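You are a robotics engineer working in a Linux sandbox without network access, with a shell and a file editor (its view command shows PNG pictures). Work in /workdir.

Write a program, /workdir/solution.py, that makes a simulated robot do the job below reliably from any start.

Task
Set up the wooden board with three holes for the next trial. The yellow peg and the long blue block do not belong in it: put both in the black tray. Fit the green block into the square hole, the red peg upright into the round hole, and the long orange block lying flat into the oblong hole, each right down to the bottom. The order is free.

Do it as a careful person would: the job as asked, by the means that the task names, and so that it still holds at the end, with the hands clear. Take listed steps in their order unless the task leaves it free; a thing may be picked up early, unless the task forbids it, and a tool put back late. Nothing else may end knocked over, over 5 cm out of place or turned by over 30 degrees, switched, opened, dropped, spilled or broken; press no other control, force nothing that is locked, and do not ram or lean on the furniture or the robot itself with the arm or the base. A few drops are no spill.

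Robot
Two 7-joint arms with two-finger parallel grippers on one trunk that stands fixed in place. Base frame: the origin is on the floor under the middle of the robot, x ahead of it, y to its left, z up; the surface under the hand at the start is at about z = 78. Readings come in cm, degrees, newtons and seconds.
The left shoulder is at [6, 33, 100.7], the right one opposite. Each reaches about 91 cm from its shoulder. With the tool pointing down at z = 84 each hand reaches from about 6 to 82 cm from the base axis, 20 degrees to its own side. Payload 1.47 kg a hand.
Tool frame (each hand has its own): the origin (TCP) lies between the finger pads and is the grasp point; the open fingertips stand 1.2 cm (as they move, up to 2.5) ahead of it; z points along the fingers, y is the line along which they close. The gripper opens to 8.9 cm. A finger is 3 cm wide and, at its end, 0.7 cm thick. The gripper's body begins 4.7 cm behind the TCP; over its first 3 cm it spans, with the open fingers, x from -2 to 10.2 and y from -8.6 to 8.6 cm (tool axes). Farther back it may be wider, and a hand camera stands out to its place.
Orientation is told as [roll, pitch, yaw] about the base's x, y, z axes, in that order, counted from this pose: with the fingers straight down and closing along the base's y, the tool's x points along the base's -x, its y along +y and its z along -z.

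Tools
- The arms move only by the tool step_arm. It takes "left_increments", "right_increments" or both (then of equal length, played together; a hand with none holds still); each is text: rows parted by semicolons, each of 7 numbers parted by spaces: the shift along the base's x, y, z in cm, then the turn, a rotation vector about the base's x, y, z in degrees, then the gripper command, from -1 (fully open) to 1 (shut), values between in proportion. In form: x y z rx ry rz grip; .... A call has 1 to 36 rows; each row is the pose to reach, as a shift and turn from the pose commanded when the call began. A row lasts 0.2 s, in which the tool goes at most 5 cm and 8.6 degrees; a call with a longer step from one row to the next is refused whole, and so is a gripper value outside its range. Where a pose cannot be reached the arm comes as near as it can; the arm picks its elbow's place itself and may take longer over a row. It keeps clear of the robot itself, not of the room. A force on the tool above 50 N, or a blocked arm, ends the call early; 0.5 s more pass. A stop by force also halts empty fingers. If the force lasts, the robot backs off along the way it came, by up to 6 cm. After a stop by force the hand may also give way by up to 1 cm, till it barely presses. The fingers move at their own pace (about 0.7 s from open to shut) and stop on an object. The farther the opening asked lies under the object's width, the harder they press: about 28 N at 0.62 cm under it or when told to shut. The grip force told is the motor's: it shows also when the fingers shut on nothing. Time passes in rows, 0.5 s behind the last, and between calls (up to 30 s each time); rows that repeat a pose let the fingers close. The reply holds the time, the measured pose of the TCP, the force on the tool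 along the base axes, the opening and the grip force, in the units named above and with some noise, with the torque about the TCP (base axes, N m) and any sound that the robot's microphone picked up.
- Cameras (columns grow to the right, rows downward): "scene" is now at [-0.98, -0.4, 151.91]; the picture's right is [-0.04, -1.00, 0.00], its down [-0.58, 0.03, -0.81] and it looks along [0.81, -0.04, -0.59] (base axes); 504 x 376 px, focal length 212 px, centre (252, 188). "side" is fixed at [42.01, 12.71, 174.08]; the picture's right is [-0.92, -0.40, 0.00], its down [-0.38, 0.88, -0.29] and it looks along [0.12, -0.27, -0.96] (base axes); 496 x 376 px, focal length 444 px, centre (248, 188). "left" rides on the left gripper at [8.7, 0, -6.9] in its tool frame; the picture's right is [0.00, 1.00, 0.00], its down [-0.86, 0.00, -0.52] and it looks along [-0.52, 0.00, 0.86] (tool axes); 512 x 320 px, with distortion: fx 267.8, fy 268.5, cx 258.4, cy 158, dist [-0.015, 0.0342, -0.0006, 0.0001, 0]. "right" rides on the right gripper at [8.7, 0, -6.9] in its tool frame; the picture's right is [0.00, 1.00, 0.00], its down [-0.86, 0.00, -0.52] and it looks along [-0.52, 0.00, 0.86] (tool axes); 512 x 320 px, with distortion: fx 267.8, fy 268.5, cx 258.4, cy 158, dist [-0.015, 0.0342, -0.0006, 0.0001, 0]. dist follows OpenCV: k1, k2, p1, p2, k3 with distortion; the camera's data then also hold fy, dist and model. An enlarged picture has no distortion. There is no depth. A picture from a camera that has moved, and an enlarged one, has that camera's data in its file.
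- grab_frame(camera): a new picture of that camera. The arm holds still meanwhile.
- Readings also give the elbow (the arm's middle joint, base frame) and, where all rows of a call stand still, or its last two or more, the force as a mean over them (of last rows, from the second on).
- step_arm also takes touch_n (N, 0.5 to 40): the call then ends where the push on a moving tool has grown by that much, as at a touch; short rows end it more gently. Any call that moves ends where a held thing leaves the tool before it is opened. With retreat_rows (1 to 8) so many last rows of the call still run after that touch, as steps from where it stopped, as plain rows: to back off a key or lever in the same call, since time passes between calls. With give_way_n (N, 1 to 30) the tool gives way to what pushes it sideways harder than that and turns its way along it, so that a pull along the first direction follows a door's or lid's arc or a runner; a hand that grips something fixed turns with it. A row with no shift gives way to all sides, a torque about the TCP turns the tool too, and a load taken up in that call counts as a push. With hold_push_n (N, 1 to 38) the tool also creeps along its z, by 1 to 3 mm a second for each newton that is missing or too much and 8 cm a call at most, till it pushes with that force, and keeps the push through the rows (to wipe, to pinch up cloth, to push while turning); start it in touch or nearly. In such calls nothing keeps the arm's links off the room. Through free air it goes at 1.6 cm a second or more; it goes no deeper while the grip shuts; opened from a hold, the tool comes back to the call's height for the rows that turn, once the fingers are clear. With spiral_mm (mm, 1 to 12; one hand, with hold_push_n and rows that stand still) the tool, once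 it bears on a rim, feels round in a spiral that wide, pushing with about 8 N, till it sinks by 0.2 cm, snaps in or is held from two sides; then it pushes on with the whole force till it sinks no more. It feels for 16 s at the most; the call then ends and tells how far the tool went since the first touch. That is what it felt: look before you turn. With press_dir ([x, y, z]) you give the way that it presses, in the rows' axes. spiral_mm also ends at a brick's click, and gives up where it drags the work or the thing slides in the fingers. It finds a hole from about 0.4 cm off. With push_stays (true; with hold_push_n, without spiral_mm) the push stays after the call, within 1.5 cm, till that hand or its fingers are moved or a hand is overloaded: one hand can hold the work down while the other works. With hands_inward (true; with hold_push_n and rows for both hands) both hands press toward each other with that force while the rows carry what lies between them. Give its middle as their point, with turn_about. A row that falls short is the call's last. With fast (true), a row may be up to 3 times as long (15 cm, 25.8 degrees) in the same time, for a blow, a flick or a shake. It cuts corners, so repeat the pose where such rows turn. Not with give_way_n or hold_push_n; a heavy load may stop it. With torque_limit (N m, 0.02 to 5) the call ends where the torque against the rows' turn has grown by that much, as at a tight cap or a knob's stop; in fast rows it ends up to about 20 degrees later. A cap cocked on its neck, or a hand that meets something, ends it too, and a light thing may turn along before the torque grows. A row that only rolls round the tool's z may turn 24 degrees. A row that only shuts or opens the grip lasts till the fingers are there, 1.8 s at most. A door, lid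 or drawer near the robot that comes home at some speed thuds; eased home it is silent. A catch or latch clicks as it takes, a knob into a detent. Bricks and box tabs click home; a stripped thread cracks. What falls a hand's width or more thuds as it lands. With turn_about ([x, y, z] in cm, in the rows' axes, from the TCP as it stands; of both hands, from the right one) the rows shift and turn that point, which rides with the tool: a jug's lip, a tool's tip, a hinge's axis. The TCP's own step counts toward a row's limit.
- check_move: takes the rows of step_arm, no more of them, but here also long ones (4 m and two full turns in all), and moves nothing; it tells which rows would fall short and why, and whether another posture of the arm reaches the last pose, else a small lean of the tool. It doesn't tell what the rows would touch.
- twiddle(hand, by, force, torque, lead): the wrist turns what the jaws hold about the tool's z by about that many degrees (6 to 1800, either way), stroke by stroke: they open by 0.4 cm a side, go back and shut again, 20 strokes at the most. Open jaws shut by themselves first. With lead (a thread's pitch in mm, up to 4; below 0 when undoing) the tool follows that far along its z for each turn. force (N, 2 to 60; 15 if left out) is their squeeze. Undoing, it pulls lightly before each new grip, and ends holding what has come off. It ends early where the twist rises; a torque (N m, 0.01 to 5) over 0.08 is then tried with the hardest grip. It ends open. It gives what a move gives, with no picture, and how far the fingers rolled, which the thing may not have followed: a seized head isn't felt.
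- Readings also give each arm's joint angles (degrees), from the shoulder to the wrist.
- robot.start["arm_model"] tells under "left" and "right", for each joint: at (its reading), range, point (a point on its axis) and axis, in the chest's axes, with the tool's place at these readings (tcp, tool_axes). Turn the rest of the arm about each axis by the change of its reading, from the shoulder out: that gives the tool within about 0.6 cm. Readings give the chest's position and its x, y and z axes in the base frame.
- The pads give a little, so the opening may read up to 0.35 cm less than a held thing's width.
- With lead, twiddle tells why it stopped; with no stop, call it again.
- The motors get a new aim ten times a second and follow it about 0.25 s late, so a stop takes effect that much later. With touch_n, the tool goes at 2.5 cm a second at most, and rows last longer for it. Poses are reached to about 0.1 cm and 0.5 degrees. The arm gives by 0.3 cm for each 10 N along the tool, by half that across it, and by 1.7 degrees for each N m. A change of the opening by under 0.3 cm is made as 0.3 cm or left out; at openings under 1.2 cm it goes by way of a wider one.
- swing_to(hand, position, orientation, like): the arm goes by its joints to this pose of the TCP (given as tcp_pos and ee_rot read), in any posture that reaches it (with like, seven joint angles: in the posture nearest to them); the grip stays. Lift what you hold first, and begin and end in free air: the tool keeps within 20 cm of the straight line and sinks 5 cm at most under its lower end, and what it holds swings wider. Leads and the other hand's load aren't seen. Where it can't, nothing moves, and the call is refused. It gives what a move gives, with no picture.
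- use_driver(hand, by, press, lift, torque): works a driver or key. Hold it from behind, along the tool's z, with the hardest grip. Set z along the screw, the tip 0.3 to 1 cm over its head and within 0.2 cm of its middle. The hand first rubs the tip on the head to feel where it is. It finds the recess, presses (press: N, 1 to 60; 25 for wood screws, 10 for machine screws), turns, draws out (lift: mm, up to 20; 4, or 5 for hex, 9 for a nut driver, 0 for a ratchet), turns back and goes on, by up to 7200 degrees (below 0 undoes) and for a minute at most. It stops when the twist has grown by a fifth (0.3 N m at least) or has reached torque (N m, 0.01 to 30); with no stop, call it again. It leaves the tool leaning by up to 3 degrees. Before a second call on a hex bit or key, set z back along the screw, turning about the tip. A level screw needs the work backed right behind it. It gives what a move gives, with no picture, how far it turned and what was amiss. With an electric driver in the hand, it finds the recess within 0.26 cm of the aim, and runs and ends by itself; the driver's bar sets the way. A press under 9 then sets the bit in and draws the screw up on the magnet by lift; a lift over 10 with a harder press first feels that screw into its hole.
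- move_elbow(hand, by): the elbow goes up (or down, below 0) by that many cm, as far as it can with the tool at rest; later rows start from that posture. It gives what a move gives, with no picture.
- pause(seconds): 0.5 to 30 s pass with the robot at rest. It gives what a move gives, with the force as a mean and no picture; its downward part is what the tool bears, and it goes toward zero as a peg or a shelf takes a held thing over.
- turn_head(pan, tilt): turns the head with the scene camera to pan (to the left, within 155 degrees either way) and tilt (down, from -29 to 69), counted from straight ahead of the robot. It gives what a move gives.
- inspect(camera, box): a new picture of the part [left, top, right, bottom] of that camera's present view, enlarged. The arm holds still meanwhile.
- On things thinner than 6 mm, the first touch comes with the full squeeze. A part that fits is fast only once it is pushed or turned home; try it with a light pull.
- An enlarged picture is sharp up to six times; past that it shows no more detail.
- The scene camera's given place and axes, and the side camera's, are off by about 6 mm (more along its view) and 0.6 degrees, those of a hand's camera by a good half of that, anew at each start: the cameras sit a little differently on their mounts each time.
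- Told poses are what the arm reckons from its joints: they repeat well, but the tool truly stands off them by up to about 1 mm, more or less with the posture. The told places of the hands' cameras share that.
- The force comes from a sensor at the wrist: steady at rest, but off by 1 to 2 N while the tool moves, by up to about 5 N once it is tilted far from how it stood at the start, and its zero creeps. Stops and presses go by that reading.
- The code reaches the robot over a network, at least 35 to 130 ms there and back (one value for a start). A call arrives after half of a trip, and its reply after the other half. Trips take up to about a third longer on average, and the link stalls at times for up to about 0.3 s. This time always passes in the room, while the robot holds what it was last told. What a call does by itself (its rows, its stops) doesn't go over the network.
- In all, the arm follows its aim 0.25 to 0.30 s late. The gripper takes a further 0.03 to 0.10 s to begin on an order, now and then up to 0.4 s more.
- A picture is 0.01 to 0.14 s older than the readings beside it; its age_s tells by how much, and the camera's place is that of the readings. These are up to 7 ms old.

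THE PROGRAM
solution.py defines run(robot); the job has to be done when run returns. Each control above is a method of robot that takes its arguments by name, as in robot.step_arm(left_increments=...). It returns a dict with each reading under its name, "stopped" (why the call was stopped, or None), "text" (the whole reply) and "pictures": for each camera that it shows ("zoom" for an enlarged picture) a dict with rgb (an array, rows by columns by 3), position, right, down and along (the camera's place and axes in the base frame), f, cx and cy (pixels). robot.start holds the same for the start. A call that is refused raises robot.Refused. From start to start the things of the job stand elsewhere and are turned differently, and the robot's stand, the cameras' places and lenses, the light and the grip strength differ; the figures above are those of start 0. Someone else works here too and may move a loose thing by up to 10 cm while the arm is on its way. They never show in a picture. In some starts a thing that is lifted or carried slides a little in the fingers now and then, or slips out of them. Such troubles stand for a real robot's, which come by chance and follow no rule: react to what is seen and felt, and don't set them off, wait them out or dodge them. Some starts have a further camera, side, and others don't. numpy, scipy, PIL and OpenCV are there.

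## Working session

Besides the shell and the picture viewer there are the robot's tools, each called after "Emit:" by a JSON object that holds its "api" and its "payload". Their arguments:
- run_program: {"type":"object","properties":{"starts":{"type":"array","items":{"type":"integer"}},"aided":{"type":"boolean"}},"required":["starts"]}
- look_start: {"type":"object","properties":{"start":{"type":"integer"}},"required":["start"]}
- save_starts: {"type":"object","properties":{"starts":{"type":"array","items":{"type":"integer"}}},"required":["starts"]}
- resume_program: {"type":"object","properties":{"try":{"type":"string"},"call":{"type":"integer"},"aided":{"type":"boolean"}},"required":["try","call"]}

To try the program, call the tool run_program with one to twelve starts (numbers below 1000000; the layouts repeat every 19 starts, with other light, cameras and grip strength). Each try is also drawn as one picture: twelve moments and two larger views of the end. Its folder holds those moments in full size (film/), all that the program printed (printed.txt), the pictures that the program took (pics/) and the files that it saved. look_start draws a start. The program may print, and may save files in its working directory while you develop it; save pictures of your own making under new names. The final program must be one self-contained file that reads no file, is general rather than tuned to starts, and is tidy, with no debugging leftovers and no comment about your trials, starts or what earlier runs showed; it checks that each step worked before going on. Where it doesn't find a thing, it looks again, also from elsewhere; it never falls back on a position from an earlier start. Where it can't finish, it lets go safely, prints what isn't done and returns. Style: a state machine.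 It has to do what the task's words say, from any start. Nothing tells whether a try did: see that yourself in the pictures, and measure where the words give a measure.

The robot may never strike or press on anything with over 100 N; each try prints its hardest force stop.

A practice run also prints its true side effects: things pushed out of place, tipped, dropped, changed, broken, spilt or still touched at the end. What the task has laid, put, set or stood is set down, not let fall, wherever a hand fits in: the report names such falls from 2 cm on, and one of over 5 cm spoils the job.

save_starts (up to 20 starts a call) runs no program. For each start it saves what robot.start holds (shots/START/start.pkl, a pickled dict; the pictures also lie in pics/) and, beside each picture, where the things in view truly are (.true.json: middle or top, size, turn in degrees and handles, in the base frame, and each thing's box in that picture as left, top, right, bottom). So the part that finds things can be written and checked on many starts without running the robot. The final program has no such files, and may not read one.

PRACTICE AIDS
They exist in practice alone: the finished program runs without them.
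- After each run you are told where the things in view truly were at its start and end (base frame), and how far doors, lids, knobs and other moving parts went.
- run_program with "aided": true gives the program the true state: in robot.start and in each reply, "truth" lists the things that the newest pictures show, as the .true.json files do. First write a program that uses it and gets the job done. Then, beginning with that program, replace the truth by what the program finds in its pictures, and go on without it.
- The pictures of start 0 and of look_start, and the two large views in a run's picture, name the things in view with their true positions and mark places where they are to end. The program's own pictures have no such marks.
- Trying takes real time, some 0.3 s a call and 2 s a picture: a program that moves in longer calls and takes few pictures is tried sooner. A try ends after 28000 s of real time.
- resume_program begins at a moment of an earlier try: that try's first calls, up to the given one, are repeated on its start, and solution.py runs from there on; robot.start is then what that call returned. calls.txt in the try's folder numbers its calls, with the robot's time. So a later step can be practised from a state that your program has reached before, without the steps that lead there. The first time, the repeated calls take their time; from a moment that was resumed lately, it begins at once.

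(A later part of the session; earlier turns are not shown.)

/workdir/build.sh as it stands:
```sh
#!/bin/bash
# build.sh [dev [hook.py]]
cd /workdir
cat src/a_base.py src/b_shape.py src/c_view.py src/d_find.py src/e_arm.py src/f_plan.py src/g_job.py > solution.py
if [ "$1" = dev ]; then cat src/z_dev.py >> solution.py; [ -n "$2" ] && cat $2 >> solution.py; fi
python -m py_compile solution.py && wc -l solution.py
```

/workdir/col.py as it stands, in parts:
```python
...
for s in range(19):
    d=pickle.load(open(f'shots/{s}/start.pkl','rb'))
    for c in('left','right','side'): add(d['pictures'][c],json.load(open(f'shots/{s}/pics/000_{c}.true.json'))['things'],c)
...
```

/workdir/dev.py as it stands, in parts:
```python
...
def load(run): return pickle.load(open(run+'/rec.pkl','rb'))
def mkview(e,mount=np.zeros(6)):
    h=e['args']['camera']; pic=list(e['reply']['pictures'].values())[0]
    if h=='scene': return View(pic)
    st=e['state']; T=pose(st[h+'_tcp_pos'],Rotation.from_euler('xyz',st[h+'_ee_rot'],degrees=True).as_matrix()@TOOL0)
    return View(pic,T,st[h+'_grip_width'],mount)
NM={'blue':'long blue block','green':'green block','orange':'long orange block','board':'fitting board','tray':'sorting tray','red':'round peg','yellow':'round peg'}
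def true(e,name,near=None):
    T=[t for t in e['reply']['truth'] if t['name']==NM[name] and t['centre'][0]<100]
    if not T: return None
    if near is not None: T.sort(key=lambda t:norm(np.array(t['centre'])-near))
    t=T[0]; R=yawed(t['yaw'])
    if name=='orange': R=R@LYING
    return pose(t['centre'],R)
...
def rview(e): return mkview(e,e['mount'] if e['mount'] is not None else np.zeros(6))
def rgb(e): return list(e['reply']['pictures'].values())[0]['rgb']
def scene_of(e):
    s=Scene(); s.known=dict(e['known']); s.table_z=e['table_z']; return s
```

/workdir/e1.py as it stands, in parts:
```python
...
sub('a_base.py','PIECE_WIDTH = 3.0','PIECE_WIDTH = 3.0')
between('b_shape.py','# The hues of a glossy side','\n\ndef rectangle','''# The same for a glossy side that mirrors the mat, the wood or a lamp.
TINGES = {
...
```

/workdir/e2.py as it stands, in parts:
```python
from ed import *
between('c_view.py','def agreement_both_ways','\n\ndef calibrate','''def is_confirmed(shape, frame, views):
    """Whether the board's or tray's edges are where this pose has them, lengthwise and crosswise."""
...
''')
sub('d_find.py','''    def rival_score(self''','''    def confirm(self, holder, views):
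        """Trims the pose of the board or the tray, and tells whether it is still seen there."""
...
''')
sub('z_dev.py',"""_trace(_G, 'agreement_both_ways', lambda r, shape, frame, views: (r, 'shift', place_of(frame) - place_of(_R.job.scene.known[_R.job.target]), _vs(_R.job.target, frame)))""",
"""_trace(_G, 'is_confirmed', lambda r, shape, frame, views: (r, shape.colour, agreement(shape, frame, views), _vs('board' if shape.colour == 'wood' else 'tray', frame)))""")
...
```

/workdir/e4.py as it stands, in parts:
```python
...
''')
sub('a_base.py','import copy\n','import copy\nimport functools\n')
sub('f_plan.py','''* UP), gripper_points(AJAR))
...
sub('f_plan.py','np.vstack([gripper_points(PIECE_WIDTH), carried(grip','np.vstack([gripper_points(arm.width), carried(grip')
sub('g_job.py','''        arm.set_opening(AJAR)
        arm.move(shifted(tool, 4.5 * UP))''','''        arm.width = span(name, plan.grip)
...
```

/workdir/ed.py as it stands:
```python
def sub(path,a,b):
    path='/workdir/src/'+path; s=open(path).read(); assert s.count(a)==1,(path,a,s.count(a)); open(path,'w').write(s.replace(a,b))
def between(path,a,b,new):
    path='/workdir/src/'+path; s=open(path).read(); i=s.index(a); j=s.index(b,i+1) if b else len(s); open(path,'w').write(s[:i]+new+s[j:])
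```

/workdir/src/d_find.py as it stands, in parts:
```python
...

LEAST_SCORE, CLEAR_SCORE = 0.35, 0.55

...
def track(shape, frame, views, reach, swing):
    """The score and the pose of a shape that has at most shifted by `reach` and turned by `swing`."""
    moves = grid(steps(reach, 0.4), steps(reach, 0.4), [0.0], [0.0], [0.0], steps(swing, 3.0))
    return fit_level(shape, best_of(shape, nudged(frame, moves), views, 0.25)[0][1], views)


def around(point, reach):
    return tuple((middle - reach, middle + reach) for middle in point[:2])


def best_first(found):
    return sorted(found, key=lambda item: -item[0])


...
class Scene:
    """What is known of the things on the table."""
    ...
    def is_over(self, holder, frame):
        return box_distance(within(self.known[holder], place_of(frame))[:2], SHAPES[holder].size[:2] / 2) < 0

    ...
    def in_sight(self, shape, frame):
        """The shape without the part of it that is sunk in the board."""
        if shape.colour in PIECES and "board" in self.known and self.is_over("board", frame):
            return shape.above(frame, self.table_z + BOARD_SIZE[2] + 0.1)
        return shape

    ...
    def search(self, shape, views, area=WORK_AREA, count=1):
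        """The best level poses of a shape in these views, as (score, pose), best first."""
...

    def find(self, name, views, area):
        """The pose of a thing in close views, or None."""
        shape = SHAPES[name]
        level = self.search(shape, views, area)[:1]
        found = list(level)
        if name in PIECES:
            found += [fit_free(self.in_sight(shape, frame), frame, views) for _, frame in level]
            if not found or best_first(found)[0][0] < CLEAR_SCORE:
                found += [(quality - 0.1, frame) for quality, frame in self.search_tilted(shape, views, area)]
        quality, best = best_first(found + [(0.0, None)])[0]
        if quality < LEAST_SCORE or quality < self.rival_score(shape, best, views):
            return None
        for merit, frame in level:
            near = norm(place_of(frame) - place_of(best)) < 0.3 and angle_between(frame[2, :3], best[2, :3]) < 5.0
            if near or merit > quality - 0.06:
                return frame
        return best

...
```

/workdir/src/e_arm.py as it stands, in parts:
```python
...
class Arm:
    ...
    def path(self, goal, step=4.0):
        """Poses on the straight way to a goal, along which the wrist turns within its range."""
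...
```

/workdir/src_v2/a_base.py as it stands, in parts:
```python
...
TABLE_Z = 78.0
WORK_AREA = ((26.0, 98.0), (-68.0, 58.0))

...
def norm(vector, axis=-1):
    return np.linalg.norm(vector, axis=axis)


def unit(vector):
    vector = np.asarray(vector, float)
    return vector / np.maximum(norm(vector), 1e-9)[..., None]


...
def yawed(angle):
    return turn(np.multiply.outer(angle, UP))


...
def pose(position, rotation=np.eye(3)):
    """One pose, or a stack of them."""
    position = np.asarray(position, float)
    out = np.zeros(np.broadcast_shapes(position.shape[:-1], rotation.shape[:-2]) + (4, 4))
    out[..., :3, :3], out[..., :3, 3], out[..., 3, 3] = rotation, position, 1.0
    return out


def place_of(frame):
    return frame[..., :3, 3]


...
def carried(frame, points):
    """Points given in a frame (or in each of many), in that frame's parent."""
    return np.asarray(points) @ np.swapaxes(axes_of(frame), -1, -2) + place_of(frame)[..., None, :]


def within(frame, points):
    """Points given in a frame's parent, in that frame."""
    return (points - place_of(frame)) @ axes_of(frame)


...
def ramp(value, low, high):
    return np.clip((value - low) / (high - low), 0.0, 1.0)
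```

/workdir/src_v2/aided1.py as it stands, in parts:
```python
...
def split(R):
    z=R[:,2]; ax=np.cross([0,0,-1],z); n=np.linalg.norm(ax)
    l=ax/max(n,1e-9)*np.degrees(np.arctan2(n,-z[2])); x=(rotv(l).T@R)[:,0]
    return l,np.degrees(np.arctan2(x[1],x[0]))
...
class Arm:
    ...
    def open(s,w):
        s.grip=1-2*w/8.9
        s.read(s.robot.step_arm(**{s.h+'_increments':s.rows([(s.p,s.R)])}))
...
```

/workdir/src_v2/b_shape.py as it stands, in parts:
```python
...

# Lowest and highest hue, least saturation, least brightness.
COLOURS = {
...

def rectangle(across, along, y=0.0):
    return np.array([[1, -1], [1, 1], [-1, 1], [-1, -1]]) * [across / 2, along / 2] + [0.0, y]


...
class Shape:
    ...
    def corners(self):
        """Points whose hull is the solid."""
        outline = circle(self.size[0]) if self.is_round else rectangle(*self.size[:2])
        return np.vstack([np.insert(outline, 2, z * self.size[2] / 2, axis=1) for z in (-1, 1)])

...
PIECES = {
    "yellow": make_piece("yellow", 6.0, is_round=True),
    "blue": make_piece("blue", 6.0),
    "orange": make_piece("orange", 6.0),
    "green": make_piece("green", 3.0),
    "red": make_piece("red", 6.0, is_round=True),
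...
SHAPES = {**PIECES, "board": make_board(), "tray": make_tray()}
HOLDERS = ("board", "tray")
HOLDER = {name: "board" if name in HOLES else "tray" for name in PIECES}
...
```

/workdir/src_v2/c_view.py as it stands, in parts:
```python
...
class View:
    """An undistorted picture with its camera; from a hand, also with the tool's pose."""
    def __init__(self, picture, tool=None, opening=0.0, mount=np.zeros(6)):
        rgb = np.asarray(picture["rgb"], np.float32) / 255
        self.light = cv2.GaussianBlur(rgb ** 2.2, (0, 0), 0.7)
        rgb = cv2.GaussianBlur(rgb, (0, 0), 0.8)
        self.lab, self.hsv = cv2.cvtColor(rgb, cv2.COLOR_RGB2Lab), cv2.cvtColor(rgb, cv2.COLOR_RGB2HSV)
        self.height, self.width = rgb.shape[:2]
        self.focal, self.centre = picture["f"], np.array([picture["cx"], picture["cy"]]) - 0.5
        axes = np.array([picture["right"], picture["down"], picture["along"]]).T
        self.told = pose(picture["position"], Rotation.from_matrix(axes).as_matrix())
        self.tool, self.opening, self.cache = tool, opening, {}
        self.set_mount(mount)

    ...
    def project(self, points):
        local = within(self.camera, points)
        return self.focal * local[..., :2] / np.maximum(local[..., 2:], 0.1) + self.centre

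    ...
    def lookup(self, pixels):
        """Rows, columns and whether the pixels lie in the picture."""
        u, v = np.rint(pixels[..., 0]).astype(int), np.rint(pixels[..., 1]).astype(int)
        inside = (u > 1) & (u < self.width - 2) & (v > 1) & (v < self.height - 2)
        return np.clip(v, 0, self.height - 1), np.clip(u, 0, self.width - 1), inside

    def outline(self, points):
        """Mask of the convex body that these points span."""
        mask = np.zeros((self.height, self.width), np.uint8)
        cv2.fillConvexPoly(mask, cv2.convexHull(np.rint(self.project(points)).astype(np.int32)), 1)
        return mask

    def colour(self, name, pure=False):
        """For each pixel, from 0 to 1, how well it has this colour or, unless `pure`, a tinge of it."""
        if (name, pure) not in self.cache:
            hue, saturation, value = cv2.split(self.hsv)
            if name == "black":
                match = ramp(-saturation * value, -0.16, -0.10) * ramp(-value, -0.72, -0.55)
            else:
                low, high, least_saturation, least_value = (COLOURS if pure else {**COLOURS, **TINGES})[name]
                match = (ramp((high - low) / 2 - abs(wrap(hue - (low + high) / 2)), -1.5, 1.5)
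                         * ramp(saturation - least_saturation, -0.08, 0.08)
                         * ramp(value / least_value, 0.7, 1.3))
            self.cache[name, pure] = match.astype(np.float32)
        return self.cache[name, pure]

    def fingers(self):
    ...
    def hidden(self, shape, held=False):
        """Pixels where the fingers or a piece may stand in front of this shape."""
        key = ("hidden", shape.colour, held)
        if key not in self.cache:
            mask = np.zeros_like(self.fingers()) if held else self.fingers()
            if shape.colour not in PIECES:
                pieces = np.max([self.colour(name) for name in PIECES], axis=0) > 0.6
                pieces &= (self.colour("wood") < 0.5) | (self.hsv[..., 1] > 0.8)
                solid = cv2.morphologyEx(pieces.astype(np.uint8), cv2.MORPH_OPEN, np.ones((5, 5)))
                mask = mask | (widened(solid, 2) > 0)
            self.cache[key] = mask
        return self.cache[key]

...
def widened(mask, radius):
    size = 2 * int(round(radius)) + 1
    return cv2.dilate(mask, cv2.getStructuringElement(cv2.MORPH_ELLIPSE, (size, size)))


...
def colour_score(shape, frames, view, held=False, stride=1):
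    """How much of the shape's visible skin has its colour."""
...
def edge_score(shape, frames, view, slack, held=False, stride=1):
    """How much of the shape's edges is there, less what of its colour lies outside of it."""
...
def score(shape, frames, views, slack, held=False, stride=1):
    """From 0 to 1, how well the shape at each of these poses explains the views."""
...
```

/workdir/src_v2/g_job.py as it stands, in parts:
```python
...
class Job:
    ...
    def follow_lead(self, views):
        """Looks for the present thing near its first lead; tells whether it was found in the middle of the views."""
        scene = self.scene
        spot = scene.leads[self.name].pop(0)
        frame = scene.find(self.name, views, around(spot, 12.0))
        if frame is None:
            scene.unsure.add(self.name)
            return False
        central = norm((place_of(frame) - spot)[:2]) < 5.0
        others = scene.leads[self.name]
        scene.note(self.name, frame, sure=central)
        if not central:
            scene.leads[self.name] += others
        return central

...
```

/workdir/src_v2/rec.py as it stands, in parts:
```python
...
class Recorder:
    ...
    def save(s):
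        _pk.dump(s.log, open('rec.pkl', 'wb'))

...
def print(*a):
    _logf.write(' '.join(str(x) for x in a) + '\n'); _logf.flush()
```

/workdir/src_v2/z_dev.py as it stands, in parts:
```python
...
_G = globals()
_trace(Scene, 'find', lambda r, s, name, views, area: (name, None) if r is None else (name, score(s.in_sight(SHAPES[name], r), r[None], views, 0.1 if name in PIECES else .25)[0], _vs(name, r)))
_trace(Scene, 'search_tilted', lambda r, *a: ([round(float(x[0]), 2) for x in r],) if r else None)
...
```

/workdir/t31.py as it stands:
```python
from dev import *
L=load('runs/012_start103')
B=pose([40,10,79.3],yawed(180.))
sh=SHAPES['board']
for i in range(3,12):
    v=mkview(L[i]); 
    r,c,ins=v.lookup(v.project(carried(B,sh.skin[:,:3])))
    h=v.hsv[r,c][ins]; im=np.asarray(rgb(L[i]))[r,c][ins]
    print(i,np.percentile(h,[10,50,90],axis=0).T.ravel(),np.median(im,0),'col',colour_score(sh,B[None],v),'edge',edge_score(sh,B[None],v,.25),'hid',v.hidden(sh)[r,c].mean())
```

Emit:
{"api": "save_starts", "payload": {"starts": [300,301,302,303,304,305,306,307,308,309,310,311,312,313,314,315,316,317,102,103]}}

```text
shots/300: start.pkl, pics/000_scene.true.json, pics/000_right.true.json, pics/000_left.true.json, pics/000_side.true.json
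shots/301: start.pkl, pics/000_scene.true.json, pics/000_right.true.json, pics/000_left.true.json, pics/000_side.true.json
shots/302: start.pkl, pics/000_scene.true.json, pics/000_right.true.json, pics/000_left.true.json, pics/000_side.true.json
shots/303: start.pkl, pics/000_scene.true.json, pics/000_right.true.json, pics/000_left.true.json, pics/000_side.true.json
shots/304: start.pkl, pics/000_scene.true.json, pics/000_right.true.json, pics/000_left.true.json, pics/000_side.true.json
shots/305: start.pkl, pics/000_scene.true.json, pics/000_right.true.json, pics/000_left.true.json, pics/000_side.true.json
shots/306: start.pkl, pics/000_scene.true.json, pics/000_right.true.json, pics/000_left.true.json, pics/000_side.true.json
shots/307: start.pkl, pics/000_scene.true.json, pics/000_right.true.json, pics/000_left.true.json, pics/000_side.true.json
shots/308: start.pkl, pics/000_scene.true.json, pics/000_right.true.json, pics/000_left.true.json, pics/000_side.true.json
shots/309: start.pkl, pics/000_scene.true.json, pics/000_right.true.json, pics/000_left.true.json, pics/000_side.true.json
shots/310: start.pkl, pics/000_scene.true.json, pics/000_right.true.json, pics/000_left.true.json, pics/000_side.true.json
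shots/311: start.pkl, pics/000_scene.true.json, pics/000_right.true.json, pics/000_left.true.json, pics/000_side.true.json
shots/312: start.pkl, pics/000_scene.true.json, pics/000_right.true.json, pics/000_left.true.json, pics/000_side.true.json
shots/313: start.pkl, pics/000_scene.true.json, pics/000_right.true.json, pics/000_left.true.json, pics/000_side.true.json
shots/314: start.pkl, pics/000_scene.true.json, pics/000_right.true.json, pics/000_left.true.json, pics/000_side.true.json
shots/315: start.pkl, pics/000_scene.true.json, pics/000_right.true.json, pics/000_left.true.json, pics/000_side.true.json
shots/316: start.pkl, pics/000_scene.true.json, pics/000_right.true.json, pics/000_left.true.json, pics/000_side.true.json
shots/317: start.pkl, pics/000_scene.true.json, pics/000_right.true.json, pics/000_left.true.json, pics/000_side.true.json
shots/102: start.pkl, pics/000_scene.true.json, pics/000_right.true.json, pics/000_left.true.json, pics/000_side.true.json
shots/103: start.pkl, pics/000_scene.true.json, pics/000_right.true.json, pics/000_left.true.json, pics/000_side.true.json
```

```bash
cd /workdir && cat > t32.py <<'E'
from dev import *
import os
rows=[]
for s in sorted(map(int,os.listdir('shots'))):
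    st=pickle.load(open(f'shots/{s}/start.pkl','rb'))
    for cam in ('scene','left','right'):
        im=np.asarray(st['pictures'][cam]['rgb']); f=im.astype(np.float32)/255
        hsv=cv2.cvtColor(cv2.GaussianBlur(f,(0,0),1),cv2.COLOR_RGB2HSV)
        m=(hsv[...,0]>180)&(hsv[...,0]<235)&(hsv[...,1]>.15)&(hsv[...,2]>.3)
        m=cv2.erode(m.astype(np.uint8),np.ones((7,7)))>0
        w=(hsv[...,0]>25)&(hsv[...,0]<62)&(hsv[...,1]>.25)&(hsv[...,2]>.4)
        w=cv2.erode(w.astype(np.uint8),np.ones((7,7)))>0
        noise=np.median(abs(f-cv2.GaussianBlur(f,(0,0),1.5))[m])*255
        g=f.mean(2); g1=cv2.GaussianBlur(g,(0,0),.6); g2=cv2.GaussianBlur(g,(0,0),2)
        gr=lambda a: np.hypot(cv2.Sobel(a,5,1,0),cv2.Sobel(a,5,0,1))
        sharp=np.percentile(gr(g1),99.5)/np.percentile(gr(g2),99.5)
        rows.append([s,('scene','left','right').index(cam),*np.median(hsv[m],0),*(np.median(hsv[w],0) if w.sum()>50 else [np.nan]*3),noise,sharp,(f**2.2).mean(),f.mean(),np.median(f.mean(2))])
R=np.array(rows); np.save('camstats.npy',R)
names='mh ms mv wh ws wv noise sharp lin mean med'.split()
for c in range(3):
    X=R[R[:,1]==c]; print(('scene','left','right')[c])
    for k,n in enumerate(names):
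        x=X[:,2+k]; ok=~np.isnan(x); o=np.argsort(x[ok]); S=X[ok,0].astype(int)
        print(f'  {n:6}',np.percentile(x[ok],[0,5,50,95,100]),'lo',S[o[:4]],'hi',S[o[::-1][:4]],'103:%.2f'%x[X[:,0]==103][0])
E
python t32.py
```

```text
scene
  mh     [205.51 207.58 209.78 212.26 215.41] lo [237 265 307  13] hi [102 269 309 271] 103:212.66
  ms     [0.4  0.47 0.56 0.61 0.65] lo [ 15 225 102 220] hi [303 234 213 203] 103:0.51
  mv     [0.61 0.7  0.85 0.98 1.  ] lo [292 213 282 260] hi [230 307   8 309] 103:0.98
  wh     [33.3  37.42 41.18 44.45 47.53] lo [233 310 259 242] hi [287 234 268   3] 103:41.89
  ws     [0.28 0.49 0.57 0.62 0.65] lo [233 313 310 259] hi [237 260 200  11] 103:0.48
  wv     [0.57 0.68 0.81 0.94 1.  ] lo [292 313 233 282] hi [220 232   5   8] 103:0.94
  noise  [0.54 0.64 0.94 1.6  1.69] lo [290 252 230 204] hi [301 224   1 261] 103:1.30
  sharp  [2.01 2.07 2.24 2.53 2.58] lo [235 258 208 254] hi [  7 245   1 223] 103:2.42
  lin    [0.13 0.18 0.27 0.38 0.42] lo [292 282 213 226] hi [224 220 244 289] 103:0.38
  mean   [0.34 0.38 0.48 0.56 0.6 ] lo [282 292 299  11] hi [224 220 244 289] 103:0.55
  med    [0.36 0.43 0.52 0.63 0.67] lo [292 282  11 299] hi [224 244   8 289] 103:0.63
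left
  mh     [197.17 206.48 208.71 211.16 213.26] lo [103 237 227 265] hi [249 269 250 243] 103:197.17
  ms     [0.44 0.52 0.59 0.66 0.7 ] lo [103 277  11 227] hi [222 203 299 298] 103:0.44
  mv     [0.5  0.64 0.77 0.95 1.  ] lo [270 282 219 261] hi [103 224 294 221] 103:1.00
  wh     [33.48 37.97 41.69 45.04 55.72] lo [ 18 219 233 221] hi [103 222 203 294] 103:55.72
  ws     [0.41 0.52 0.62 0.68 0.71] lo [221 299 250 103] hi [237  11 219  17] 103:0.46
  wv     [0.5  0.65 0.75 0.93 1.  ] lo [270 282 261   0] hi [103 271 220 224] 103:1.00
  noise  [0.52 0.57 0.84 1.48 1.86] lo [217 308 214 287] hi [250   5 202 263] 103:0.72
  sharp  [1.49 1.61 1.88 2.13 2.21] lo [  0 247  15 228] hi [266 243 289 250] 103:2.07
  lin    [0.11 0.18 0.27 0.4  0.56] lo [270 282 261 250] hi [103 224 271 220] 103:0.56
  mean   [0.3  0.38 0.47 0.57 0.69] lo [270 250 282 261] hi [103 224 271 220] 103:0.69
  med    [0.21 0.43 0.53 0.67 0.81] lo [250 270 282 261] hi [103 224 271 220] 103:0.81
right
  mh     [204.75 207.27 209.39 211.76 214.48] lo [237 206 220 315] hi [102 309 269 280] 103:209.78
  ms     [0.45 0.49 0.57 0.63 0.65] lo [277 310  15 102] hi [245 213 266 303] 103:0.52
  mv     [0.61 0.67 0.84 0.99 1.  ] lo [213 245 265  13] hi [250 201 288 300] 103:0.88
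  wh     [36.39 38.7  41.54 44.59 46.66] lo [310 277 207   9] hi [266 206 258 246] 103:44.80
  ws     [0.47 0.53 0.61 0.68 0.71] lo [250 269 103 279] hi [237 292 263 298] 103:0.51
  wv     [0.55 0.66 0.81 0.97 0.99] lo [245 213 247  13] hi [103 300 233 279] 103:0.99
  noise  [0.47 0.52 0.78 1.44 1.55] lo [222 201 271 202] hi [ 15 245 204   6] 103:1.21
  sharp  [1.67 1.75 2.   2.27 2.38] lo [271   3 303 295] hi [224 248 294 212] 103:1.97
  lin    [0.14 0.18 0.29 0.41 0.48] lo [245 213  13 317] hi [279 300 269 201] 103:0.38
  mean   [0.35 0.39 0.49 0.58 0.65] lo [245 213 317  13] hi [279 300 269 272] 103:0.56
  med    [0.4  0.45 0.57 0.69 0.74] lo [213 245  13 292] hi [279 250 300 269] 103:0.65
```

```bash
cd /workdir && grep -h "find tray" runs/00[6-9]*/log.txt runs/010*/log.txt | awk '{print $3}' | sort -n | awk '{a[NR]=$1} END{print "tray",NR,a[1],a[2],a[3],a[5],a[10],a[int(NR/4)],a[int(NR/2)],a[NR]}'; grep -h "find board" runs/00[6-9]*/log.txt runs/010*/log.txt | awk '{print $3}' | sort -n | awk '{a[NR]=$1} END{print "board",NR,a[1],a[2],a[3],a[5],a[10],a[int(NR/4)],a[int(NR/2)],a[NR]}'
cat > heads.py <<'E'
# head views of all runs with the truth of holders and pieces
from dev import *
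import re,os
def head_sets():
    seen=set()
    for run in sorted(glob.glob('runs/0*_start*'),reverse=True):
        s=int(run.split('start')[1])
        if s in seen or not os.path.isdir(run+'/pics') or run<'runs/006': continue
        fs=sorted(glob.glob(run+'/pics/*_zoom.json'))[:3]
        if len(fs)<3: continue
        vs=[]
        for f in fs:
            p=json.load(open(f)); p['rgb']=cv2.imread(f[:-4]+'png')[...,::-1]; vs.append(p)
        if any(p['position'][2]<140 for p in vs): continue
        seen.add(s); yield s,vs
def truth_of(s):
    T={}
    for cam in('scene','side','left','right'):
        f=f'shots/{s%19}/pics/000_{cam}.true.json'
        if os.path.exists(f):
            j=json.load(open(f)); j=j if isinstance(j,list) else j.get('things',j)
            for t in j:
                if 'centre' in t: T[(t['name'],tuple(np.round(t['centre'])))]=t
    return list(T.values())
E
cat > t33.py <<'E'
from heads import *
for s,ps in sorted(head_sets(),key=lambda x:x[0]):
    vs=[View(p) for p in ps]; sc=Scene(); out=f'{s:4}'
    T=truth_of(s)
    for name in('tray',):
        t=[x for x in T if x['name']==NM[name]]
        c=np.array(t[0]['centre']) if t else np.zeros(3)
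        found=best_first([h for v in vs for h in sc.search(SHAPES[name],[v],count=2)])
        good=[q for q,f in found if norm(place_of(f)-c)<4]; bad=[(q,f) for q,f in found if norm(place_of(f)-c)>=6]
        out+=f' {name} true {np.array(good[:3])} false '+(f'{bad[0][0]:.2f} {place_of(bad[0][1])[:2].round()}' if bad else '-')
    print(out,flush=True)
E
python t33.py
```

```text
tray 178 0.58 0.65 0.66 0.68 0.68 0.73 0.77 0.91
board 225 0.58 0.62 0.64 0.65 0.65 0.74 0.78 0.93
   0 tray true [0.82 0.79 0.47] false 0.42 [97. 20.]
   1 tray true [0.84 0.83 0.43] false 0.01 [46. 10.]
   2 tray true [0.66 0.63 0.48] false -
   3 tray true [0.77 0.77 0.47] false 0.29 [ 28. -61.]
   4 tray true [0.84 0.83 0.49] false 0.03 [68.  6.]
   5 tray true [0.83 0.81 0.52] false 0.01 [ 98. -46.]
   6 tray true [0.85 0.8  0.8 ] false -
   7 tray true [0.81 0.78 0.47] false 0.38 [97. 24.]
   8 tray true [0.89 0.84 0.54] false -
   9 tray true [0.68 0.64 0.39] false 0.30 [97. 21.]
  10 tray true [0.78 0.73 0.55] false -
  11 tray true [0.75 0.71 0.42] false 0.02 [41.  2.]
  12 tray true [] false 0.76 [ 67. -17.]
  13 tray true [0.77 0.66 0.43] false 0.24 [97. 19.]
  14 tray true [0.76 0.72 0.47] false -
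  15 tray true [0.84 0.76 0.47] false -
  16 tray true [0.8  0.63 0.58] false 0.31 [97. 25.]
  17 tray true [0.75 0.71 0.66] false -
  26 tray true [0.77 0.72 0.5 ] false 0.28 [97. 25.]
  29 tray true [0.76 0.73 0.5 ] false -
  37 tray true [0.82 0.82 0.3 ] false 0.25 [27. -5.]
 100 tray true [0.84 0.81 0.46] false 0.01 [39. 12.]
 101 tray true [0.77 0.71 0.55] false -
 102 tray true [0.25 0.21] false 0.41 [98. 25.]
 103 tray true [0.67 0.63 0.51] false -
 104 tray true [0.86 0.81 0.46] false 0.43 [97. 19.]
 105 tray true [0.75 0.7  0.49] false 0.33 [67. 41.]
 106 tray true [0.78 0.75 0.54] false 0.01 [41.  4.]
 107 tray true [] false 0.63 [ 67. -17.]
 108 tray true [0.76 0.64 0.37] false 0.41 [62. 41.]
 109 tray true [0.76 0.69 0.53] false -
 110 tray true [0.86 0.84 0.5 ] false -
 111 tray true [0.81 0.66 0.63] false -
```

```bash
cd /workdir && cat > t34.py <<'E'
from heads import *
sh=SHAPES['tray']
for s,ps in sorted(head_sets(),key=lambda x:x[0]):
    if s not in(102,2,9,108,107,103,0,8,111): continue
    T=truth_of(s if s not in(12,107) else s); t=[x for x in T if x['name']==NM['tray']]
    fr=pose(t[0]['centre'],yawed(t[0]['yaw'])) if t else pose([67.6,-16.7,79.6],yawed(110.))
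    v=View(ps[1]); q,fr=track(sh,fr,[v],2.4,3.0)
    r,c,ins=v.lookup(v.project(carried(fr,sh.skin[:,:3]))); h=v.hsv[r,c]
    print(s,'q %.2f'%q,'col',colour_score(sh,fr[None],v),'edge',edge_score(sh,fr[None],v,.25),'chroma',np.percentile(h[:,1]*h[:,2],[10,50,90]),'val',np.percentile(h[:,2],[10,50,90]),'hue',np.percentile(h[:,0],[10,50,90]))
E
python t34.py
```

```text
0 q 0.82 col [1.] edge [0.82] chroma [0.01 0.02 0.04] val [0.02 0.1  0.43] hue [ 28.96 194.22 251.21]
2 q 0.64 col [0.9] edge [0.8] chroma [0.01 0.02 0.03] val [0.04 0.11 0.34] hue [231.75 243.16 275.66]
8 q 0.84 col [1.] edge [0.84] chroma [0.01 0.03 0.04] val [0.07 0.13 0.37] hue [ 73.39 204.81 218.24]
9 q 0.68 col [0.95] edge [0.75] chroma [0.01 0.02 0.03] val [0.03 0.06 0.34] hue [ 62.04 221.94 234.23]
102 q 0.29 col [0.62] edge [0.76] chroma [0.02 0.04 0.06] val [0.06 0.1  0.39] hue [234.38 239.34 243.7 ]
103 q 0.67 col [0.91] edge [0.81] chroma [0.04 0.05 0.07] val [0.08 0.16 0.43] hue [209.49 220.22 229.67]
107 q 0.62 col [0.87] edge [0.82] chroma [0.04 0.06 0.1 ] val [0.05 0.13 0.64] hue [202.95 207.32 214.25]
108 q 0.73 col [0.99] edge [0.75] chroma [0.02 0.02 0.04] val [0.03 0.08 0.55] hue [169.74 213.45 228.68]
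111 q 0.81 col [1.] edge [0.81] chroma [0.   0.01 0.02] val [0.05 0.12 0.35] hue [ 50.94 219.4  256.39]
```

```bash
cd /workdir && cat > t35.py <<'E'
from dev import *
import os
D={}
for run in sorted(glob.glob('runs/00[67]_*')+glob.glob('runs/012*')+glob.glob('runs/013*')):
    if not os.path.exists(run+'/rec.pkl'): continue
    s=int(run.split('start')[1])
    for e in load(run):
        if not e['reply'].get('truth') or e['args']['camera']=='scene' : continue
        st,nm=e['tag'].split()
        if st not in('locate','check','grasp','calibrate'): continue
        v=rview(e)
        for name in SHAPES:
            if name!=nm and not(st=='check' and HOLDER.get(name)==nm): continue
            if name not in e['known']: continue
            T=[t for t in e['reply']['truth'] if t['name']==NM[name] and 'centre' in t and norm(np.array(t['centre'])-place_of(e['known'][name]))<3]
            if not T: continue
            fr=true(e,name,place_of(e['known'][name])); sh=SHAPES[name]
            if name in('blue','red','yellow') and T[0].get('tilt',0)>5: continue
            sc=scene_of(e); sh=sc.in_sight(sh,fr)
            sight=unit(within(fr,place_of(v.camera))-sh.skin[:,:3]); face=(sight*sh.skin[:,3:]).sum(1)
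            r,c,ins=v.lookup(v.project(carried(fr,sh.skin[:,:3]))); ok=ins&~v.fingers()[r,c]&(face>.3)
            if name in HOLDERS:
                for p in PIECES:
                    if p in e['known']: ok&=widened(v.outline(carried(e['known'][p],SHAPES[p].corners())),8)[r,c]==0
            D.setdefault(name,[]).append(np.c_[v.hsv[r,c][ok],np.full(ok.sum(),s)])
D={k:np.vstack(v) for k,v in D.items()}; pickle.dump(D,open('pix.pkl','wb'))
E
python t35.py; cat > t36.py <<'E'
import pickle,numpy as np,cv2
D=pickle.load(open('pix.pkl','rb')); ims=[]
col={'blue':(255,0,0),'tray':(0,0,0),'red':(0,0,200),'orange':(0,140,255),'yellow':(0,200,200),'green':(0,160,0),'board':(80,110,140)}
def plot(names,fx,fy,xt,yt,title):
    im=np.full((420,620,3),255,np.uint8)
    for n in names:
        d=D[n][np.random.permutation(len(D[n]))[:9000]]
        x=(fx(d)-xt[0])/(xt[-1]-xt[0])*580+30; y=400-(fy(d)-yt[0])/(yt[-1]-yt[0])*380
        ok=(x>=0)&(x<619)&(y>=0)&(y<419); im[y[ok].astype(int),x[ok].astype(int)]=col[n]
    for t in xt: X=int((t-xt[0])/(xt[-1]-xt[0])*580+30); cv2.line(im,(X,20),(X,400),(220,220,220)); cv2.putText(im,f'{t:g}',(X-10,415),0,.4,(0,0,0))
    for t in yt: Y=int(400-(t-yt[0])/(yt[-1]-yt[0])*380); cv2.line(im,(30,Y),(610,Y),(220,220,220)); cv2.putText(im,f'{t:.1f}',(0,Y),0,.4,(0,0,0))
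    cv2.putText(im,title,(200,14),0,.5,(0,0,0)); ims.append(im)
u=np.arange(0,1.01,.1).round(1); H=lambda d:(d[:,0]+60)%360-60
plot(['blue','tray'],lambda d:d[:,2],lambda d:d[:,1],u,u,'val / sat')
plot(['blue','tray'],lambda d:d[:,0],lambda d:d[:,1],np.arange(180,301,10),u,'hue / sat')
plot(['red','orange','yellow','board'],H,lambda d:d[:,1],np.arange(-30,71,10),u,'hue / sat')
plot(['red','orange','yellow','board'],H,lambda d:d[:,2],np.arange(-30,71,10),u,'hue / val')
cv2.imwrite('m.png',np.vstack([np.hstack(ims[:2]),np.hstack(ims[2:])]))
E
python t36.py
```

```text
(no output)
```

View /workdir/m.png

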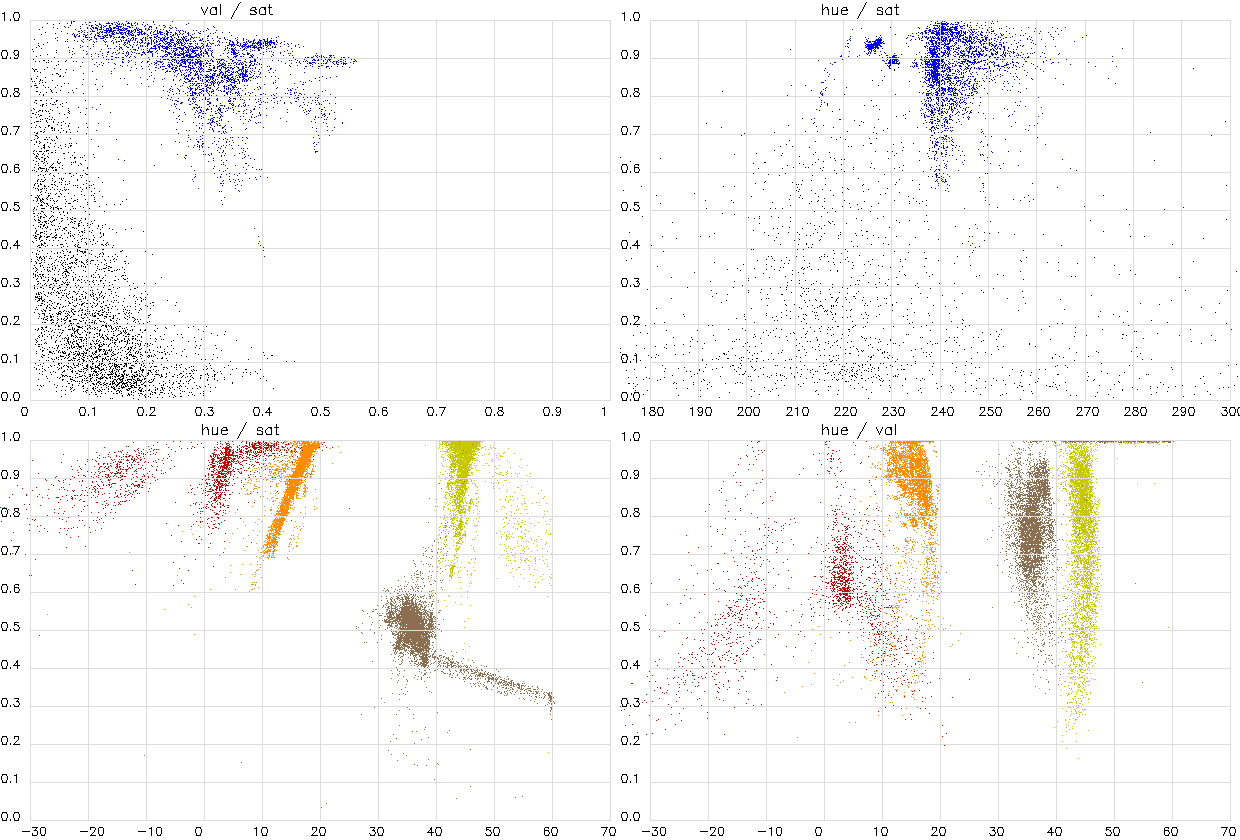

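```bash
cd /workdir && python - <<'E'
import pickle,numpy as np
D=pickle.load(open('pix.pkl','rb'))
for k,d in D.items(): print(k,len(d),'chroma',np.percentile(d[:,1]*d[:,2],[.2,1,5,50,95,99]).round(3),'sat',np.percentile(d[:,1],[.2,1,5]).round(2),'hue',np.percentile(d[:,0],[.5,2,98,99.5]).round())
from ed import sub,between
between('b_shape.py','# Lowest and highest hue','def rectangle','''# Lowest and highest hue, least saturation, least chroma.
COLOURS = {
    "red": (-14.0, 9.5, 0.45, 0.11),
    "orange": (9.0, 23.5, 0.45, 0.17),
    "yellow": (35.0, 57.0, 0.68, 0.17),
    "green": (82.0, 162.0, 0.28, 0.06),
    "blue": (223.5, 261.0, 0.35, 0.06),
    "wood": (24.0, 50.0, 0.2, 0.11),
    "mat": (195.0, 223.0, 0.2, 0.07),
}
# The same for a glossy side that mirrors the mat, the wood or a lamp.
TINGES = {
    "red": (-48.0, 24.0, 0.45, 0.11),
    "orange": (-10.0, 24.0, 0.45, 0.17),
    "yellow": (36.0, 57.0, 0.58, 0.17),
    "green": (75.0, 182.0, 0.28, 0.06),
    "blue": (223.5, 290.0, 0.25, 0.055),
}
# Overexposure draws hues toward yellow and cyan: these hues, and by how much they are put back.
GLARE_HUES, GLARE_SHIFTS = (42.0, 61.0, 75.0, 165.0, 179.0, 205.0), (0.0, -16.0, 0.0, 0.0, 22.0, 0.0)


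''')
sub('c_view.py','''        self.height, self.width = rgb.shape[:2]
''','''        self.hsv[..., 0] += np.interp(self.hsv[..., 0], GLARE_HUES, GLARE_SHIFTS) * ramp(self.hsv[..., 2], 0.95, 0.98)
        self.height, self.width = rgb.shape[:2]
''')
sub('c_view.py','least_saturation, least_value =','least_saturation, least_chroma =')
sub('c_view.py','ramp(value / least_value, 0.7, 1.3)','ramp(saturation * value / least_chroma, 0.7, 1.3)')
sub('c_view.py','''(self.colour("wood") < 0.5) | (self.hsv''','''(np.maximum(self.colour("wood"), self.colour("black")) < 0.5) | (self.hsv''')
sub('a_base.py','WORK_AREA = ((26.0, 98.0)','WORK_AREA = ((26.0, 93.0)')
sub('d_find.py','LEAST_SCORE, CLEAR_SCORE = 0.35, 0.55','LEAST_SCORE, FAIR_SCORE, CLEAR_SCORE = 0.35, 0.5, 0.55')
sub('d_find.py','def find(self, name, views, area):','def find(self, name, views, area, least=LEAST_SCORE):')
sub('d_find.py','if quality < LEAST_SCORE or quality < self.rival','if quality < least or quality < self.rival')
sub('g_job.py','''        frame = scene.find(self.name, views, around(spot, 12.0))
''','''        wary = self.name in HOLDERS and self.surveys[self.name] < 2
        frame = scene.find(self.name, views, around(spot, 12.0), FAIR_SCORE if wary else LEAST_SCORE)
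''')
sub('z_dev.py','lambda r, s, name, views, area:','lambda r, s, name, views, area, *a:')
E
python t31.py | cut -c1-200 | sed 's/.*\] col/col/'; python t34.py | cut -c1-40
cat > t37.py <<'E'
# replay finds of recorded runs; prints scores and errors
from dev import *
import os
res=[]
for run in sorted(sum((glob.glob('runs/'+g) for g in sys.argv[1:]),[])):
    L=load(run); out=[]; i=0; n=0
    while i<len(L) and n<22:
        e=L[i]; st,name=e['tag'].split()
        if st in('locate','check') and i+1<len(L) and L[i+1]['tag']==e['tag'] and name in e['known']:
            vs=[rview(e),rview(L[i+1])]; sc=scene_of(e); n+=1
            names=[name]+([p for p in PIECES if HOLDER[p]==name and p in e['known'] and sc.is_over(name,e['known'][p])] if st=='check' else [])
            for nm in names:
                spot=place_of(e['known'][nm]); t=true(L[i+1],nm,spot) if L[i+1]['reply'].get('truth') else None
                if t is None or norm(place_of(t)-spot)>6: continue
                f=sc.find(nm,vs,around(spot,5.0))
                if f is None: out.append(f'**{nm}@{i}=None'); continue
                q=score(sc.in_sight(SHAPES[nm],f),f[None],vs,.1 if nm in PIECES else .25)[0]; er=norm(place_of(f)-place_of(t))
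                res.append((nm,q,er))
                if q<.55 or er>.35: out.append(f'{nm}@{i} {q:.2f} e{er:.2f}')
            i+=2
        else: i+=1
    print(run[5:],' | '.join(out),flush=True)
for nm in SHAPES:
    a=np.array([r[1:] for r in res if r[0]==nm])
    if len(a): print(nm,len(a),'q',np.percentile(a[:,0],[0,10,50]),'err',np.percentile(a[:,1],[50,90,100]))
E
(timeout 550 python t37.py '007_start[12]*' '012*102' > o1.txt &  timeout 550 python t37.py '007_start[3569]*' '006_start[28]' > o2.txt; wait); cat o1.txt o2.txt
```

```text
board 6672 chroma [0.061 0.168 0.3   0.387 0.454 0.489] sat [0.11 0.29 0.36] hue [ 30.  32.  59. 240.]
yellow 5381 chroma [0.214 0.275 0.389 0.736 0.882 0.938] sat [0.52 0.64 0.71] hue [41. 42. 56. 59.]
blue 4172 chroma [0.054 0.081 0.121 0.249 0.409 0.473] sat [0.47 0.59 0.69] hue [216. 225. 258. 265.]
tray 4198 chroma [0.001 0.002 0.003 0.016 0.051 0.07 ] sat [0.01 0.02 0.03] hue [  3.   8. 346. 358.]
orange 4856 chroma [0.267 0.338 0.48  0.781 0.891 0.932] sat [0.61 0.69 0.73] hue [ 7.  9. 19. 20.]
green 1816 chroma [0.115 0.179 0.243 0.396 0.541 0.596] sat [0.63 0.68 0.76] hue [  2.   5. 155. 165.]
red 2144 chroma [0.147 0.205 0.304 0.552 0.77  0.87 ] sat [0.44 0.64 0.78] hue [  0.   1. 358. 360.]
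col [0.96] edge [0.75] hid 0.11538461538461539
col [0.96] edge [0.8] hid 0.11538461538461539
col [0.95] edge [0.79] hid 0.15384615384615385
col [1.] edge [0.85] hid 0.0
col [0.94] edge [0.78] hid 0.19230769230769232
col [0.96] edge [0.81] hid 0.11538461538461539
col [0.95] edge [0.72] hid 0.15384615384615385
col [0.96] edge [0.77] hid 0.11538461538461539
col [0.96] edge [0.75] hid 0.11538461538461539
0 q 0.80 col [1.] edge [0.8] chroma [0.0
2 q 0.80 col [1.] edge [0.8] chroma [0.0
8 q 0.84 col [1.] edge [0.84] chroma [0.
9 q 0.75 col [1.] edge [0.75] chroma [0.
102 q 0.78 col [0.98] edge [0.8] chroma 
103 q 0.81 col [1.] edge [0.81] chroma [
107 q 0.62 col [0.87] edge [0.82] chroma
108 q 0.73 col [0.99] edge [0.75] chroma
111 q 0.81 col [1.] edge [0.81] chroma [
007_start11 
007_start15 
007_start16 
007_start17 
007_start26 
007_start29 
012_start102 
yellow 34 q [0.56 0.59 0.83] err [0.11 0.18 0.23]
blue 28 q [0.68 0.7  0.79] err [0.13 0.23 0.27]
orange 25 q [0.68 0.77 0.87] err [0.2  0.25 0.27]
green 18 q [0.59 0.63 0.83] err [0.16 0.23 0.26]
red 12 q [0.68 0.7  0.74] err [0.16 0.23 0.23]
board 18 q [0.65 0.72 0.8 ] err [0.17 0.22 0.25]
tray 24 q [0.69 0.72 0.79] err [0.11 0.19 0.22]
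006_start2 
006_start8 
007_start37 
007_start5 
007_start6 
007_start9 
yellow 24 q [0.65 0.78 0.86] err [0.15 0.27 0.28]
blue 18 q [0.72 0.75 0.79] err [0.18 0.25 0.29]
orange 24 q [0.77 0.84 0.88] err [0.15 0.23 0.26]
green 18 q [0.61 0.65 0.82] err [0.16 0.23 0.29]
red 12 q [0.65 0.67 0.74] err [0.16 0.22 0.23]
board 18 q [0.64 0.71 0.77] err [0.17 0.24 0.27]
tray 24 q [0.7  0.74 0.8 ] err [0.15 0.27 0.3 ]
```

```bash
cd /workdir && ./build.sh dev
```

```text
1627 solution.py
```

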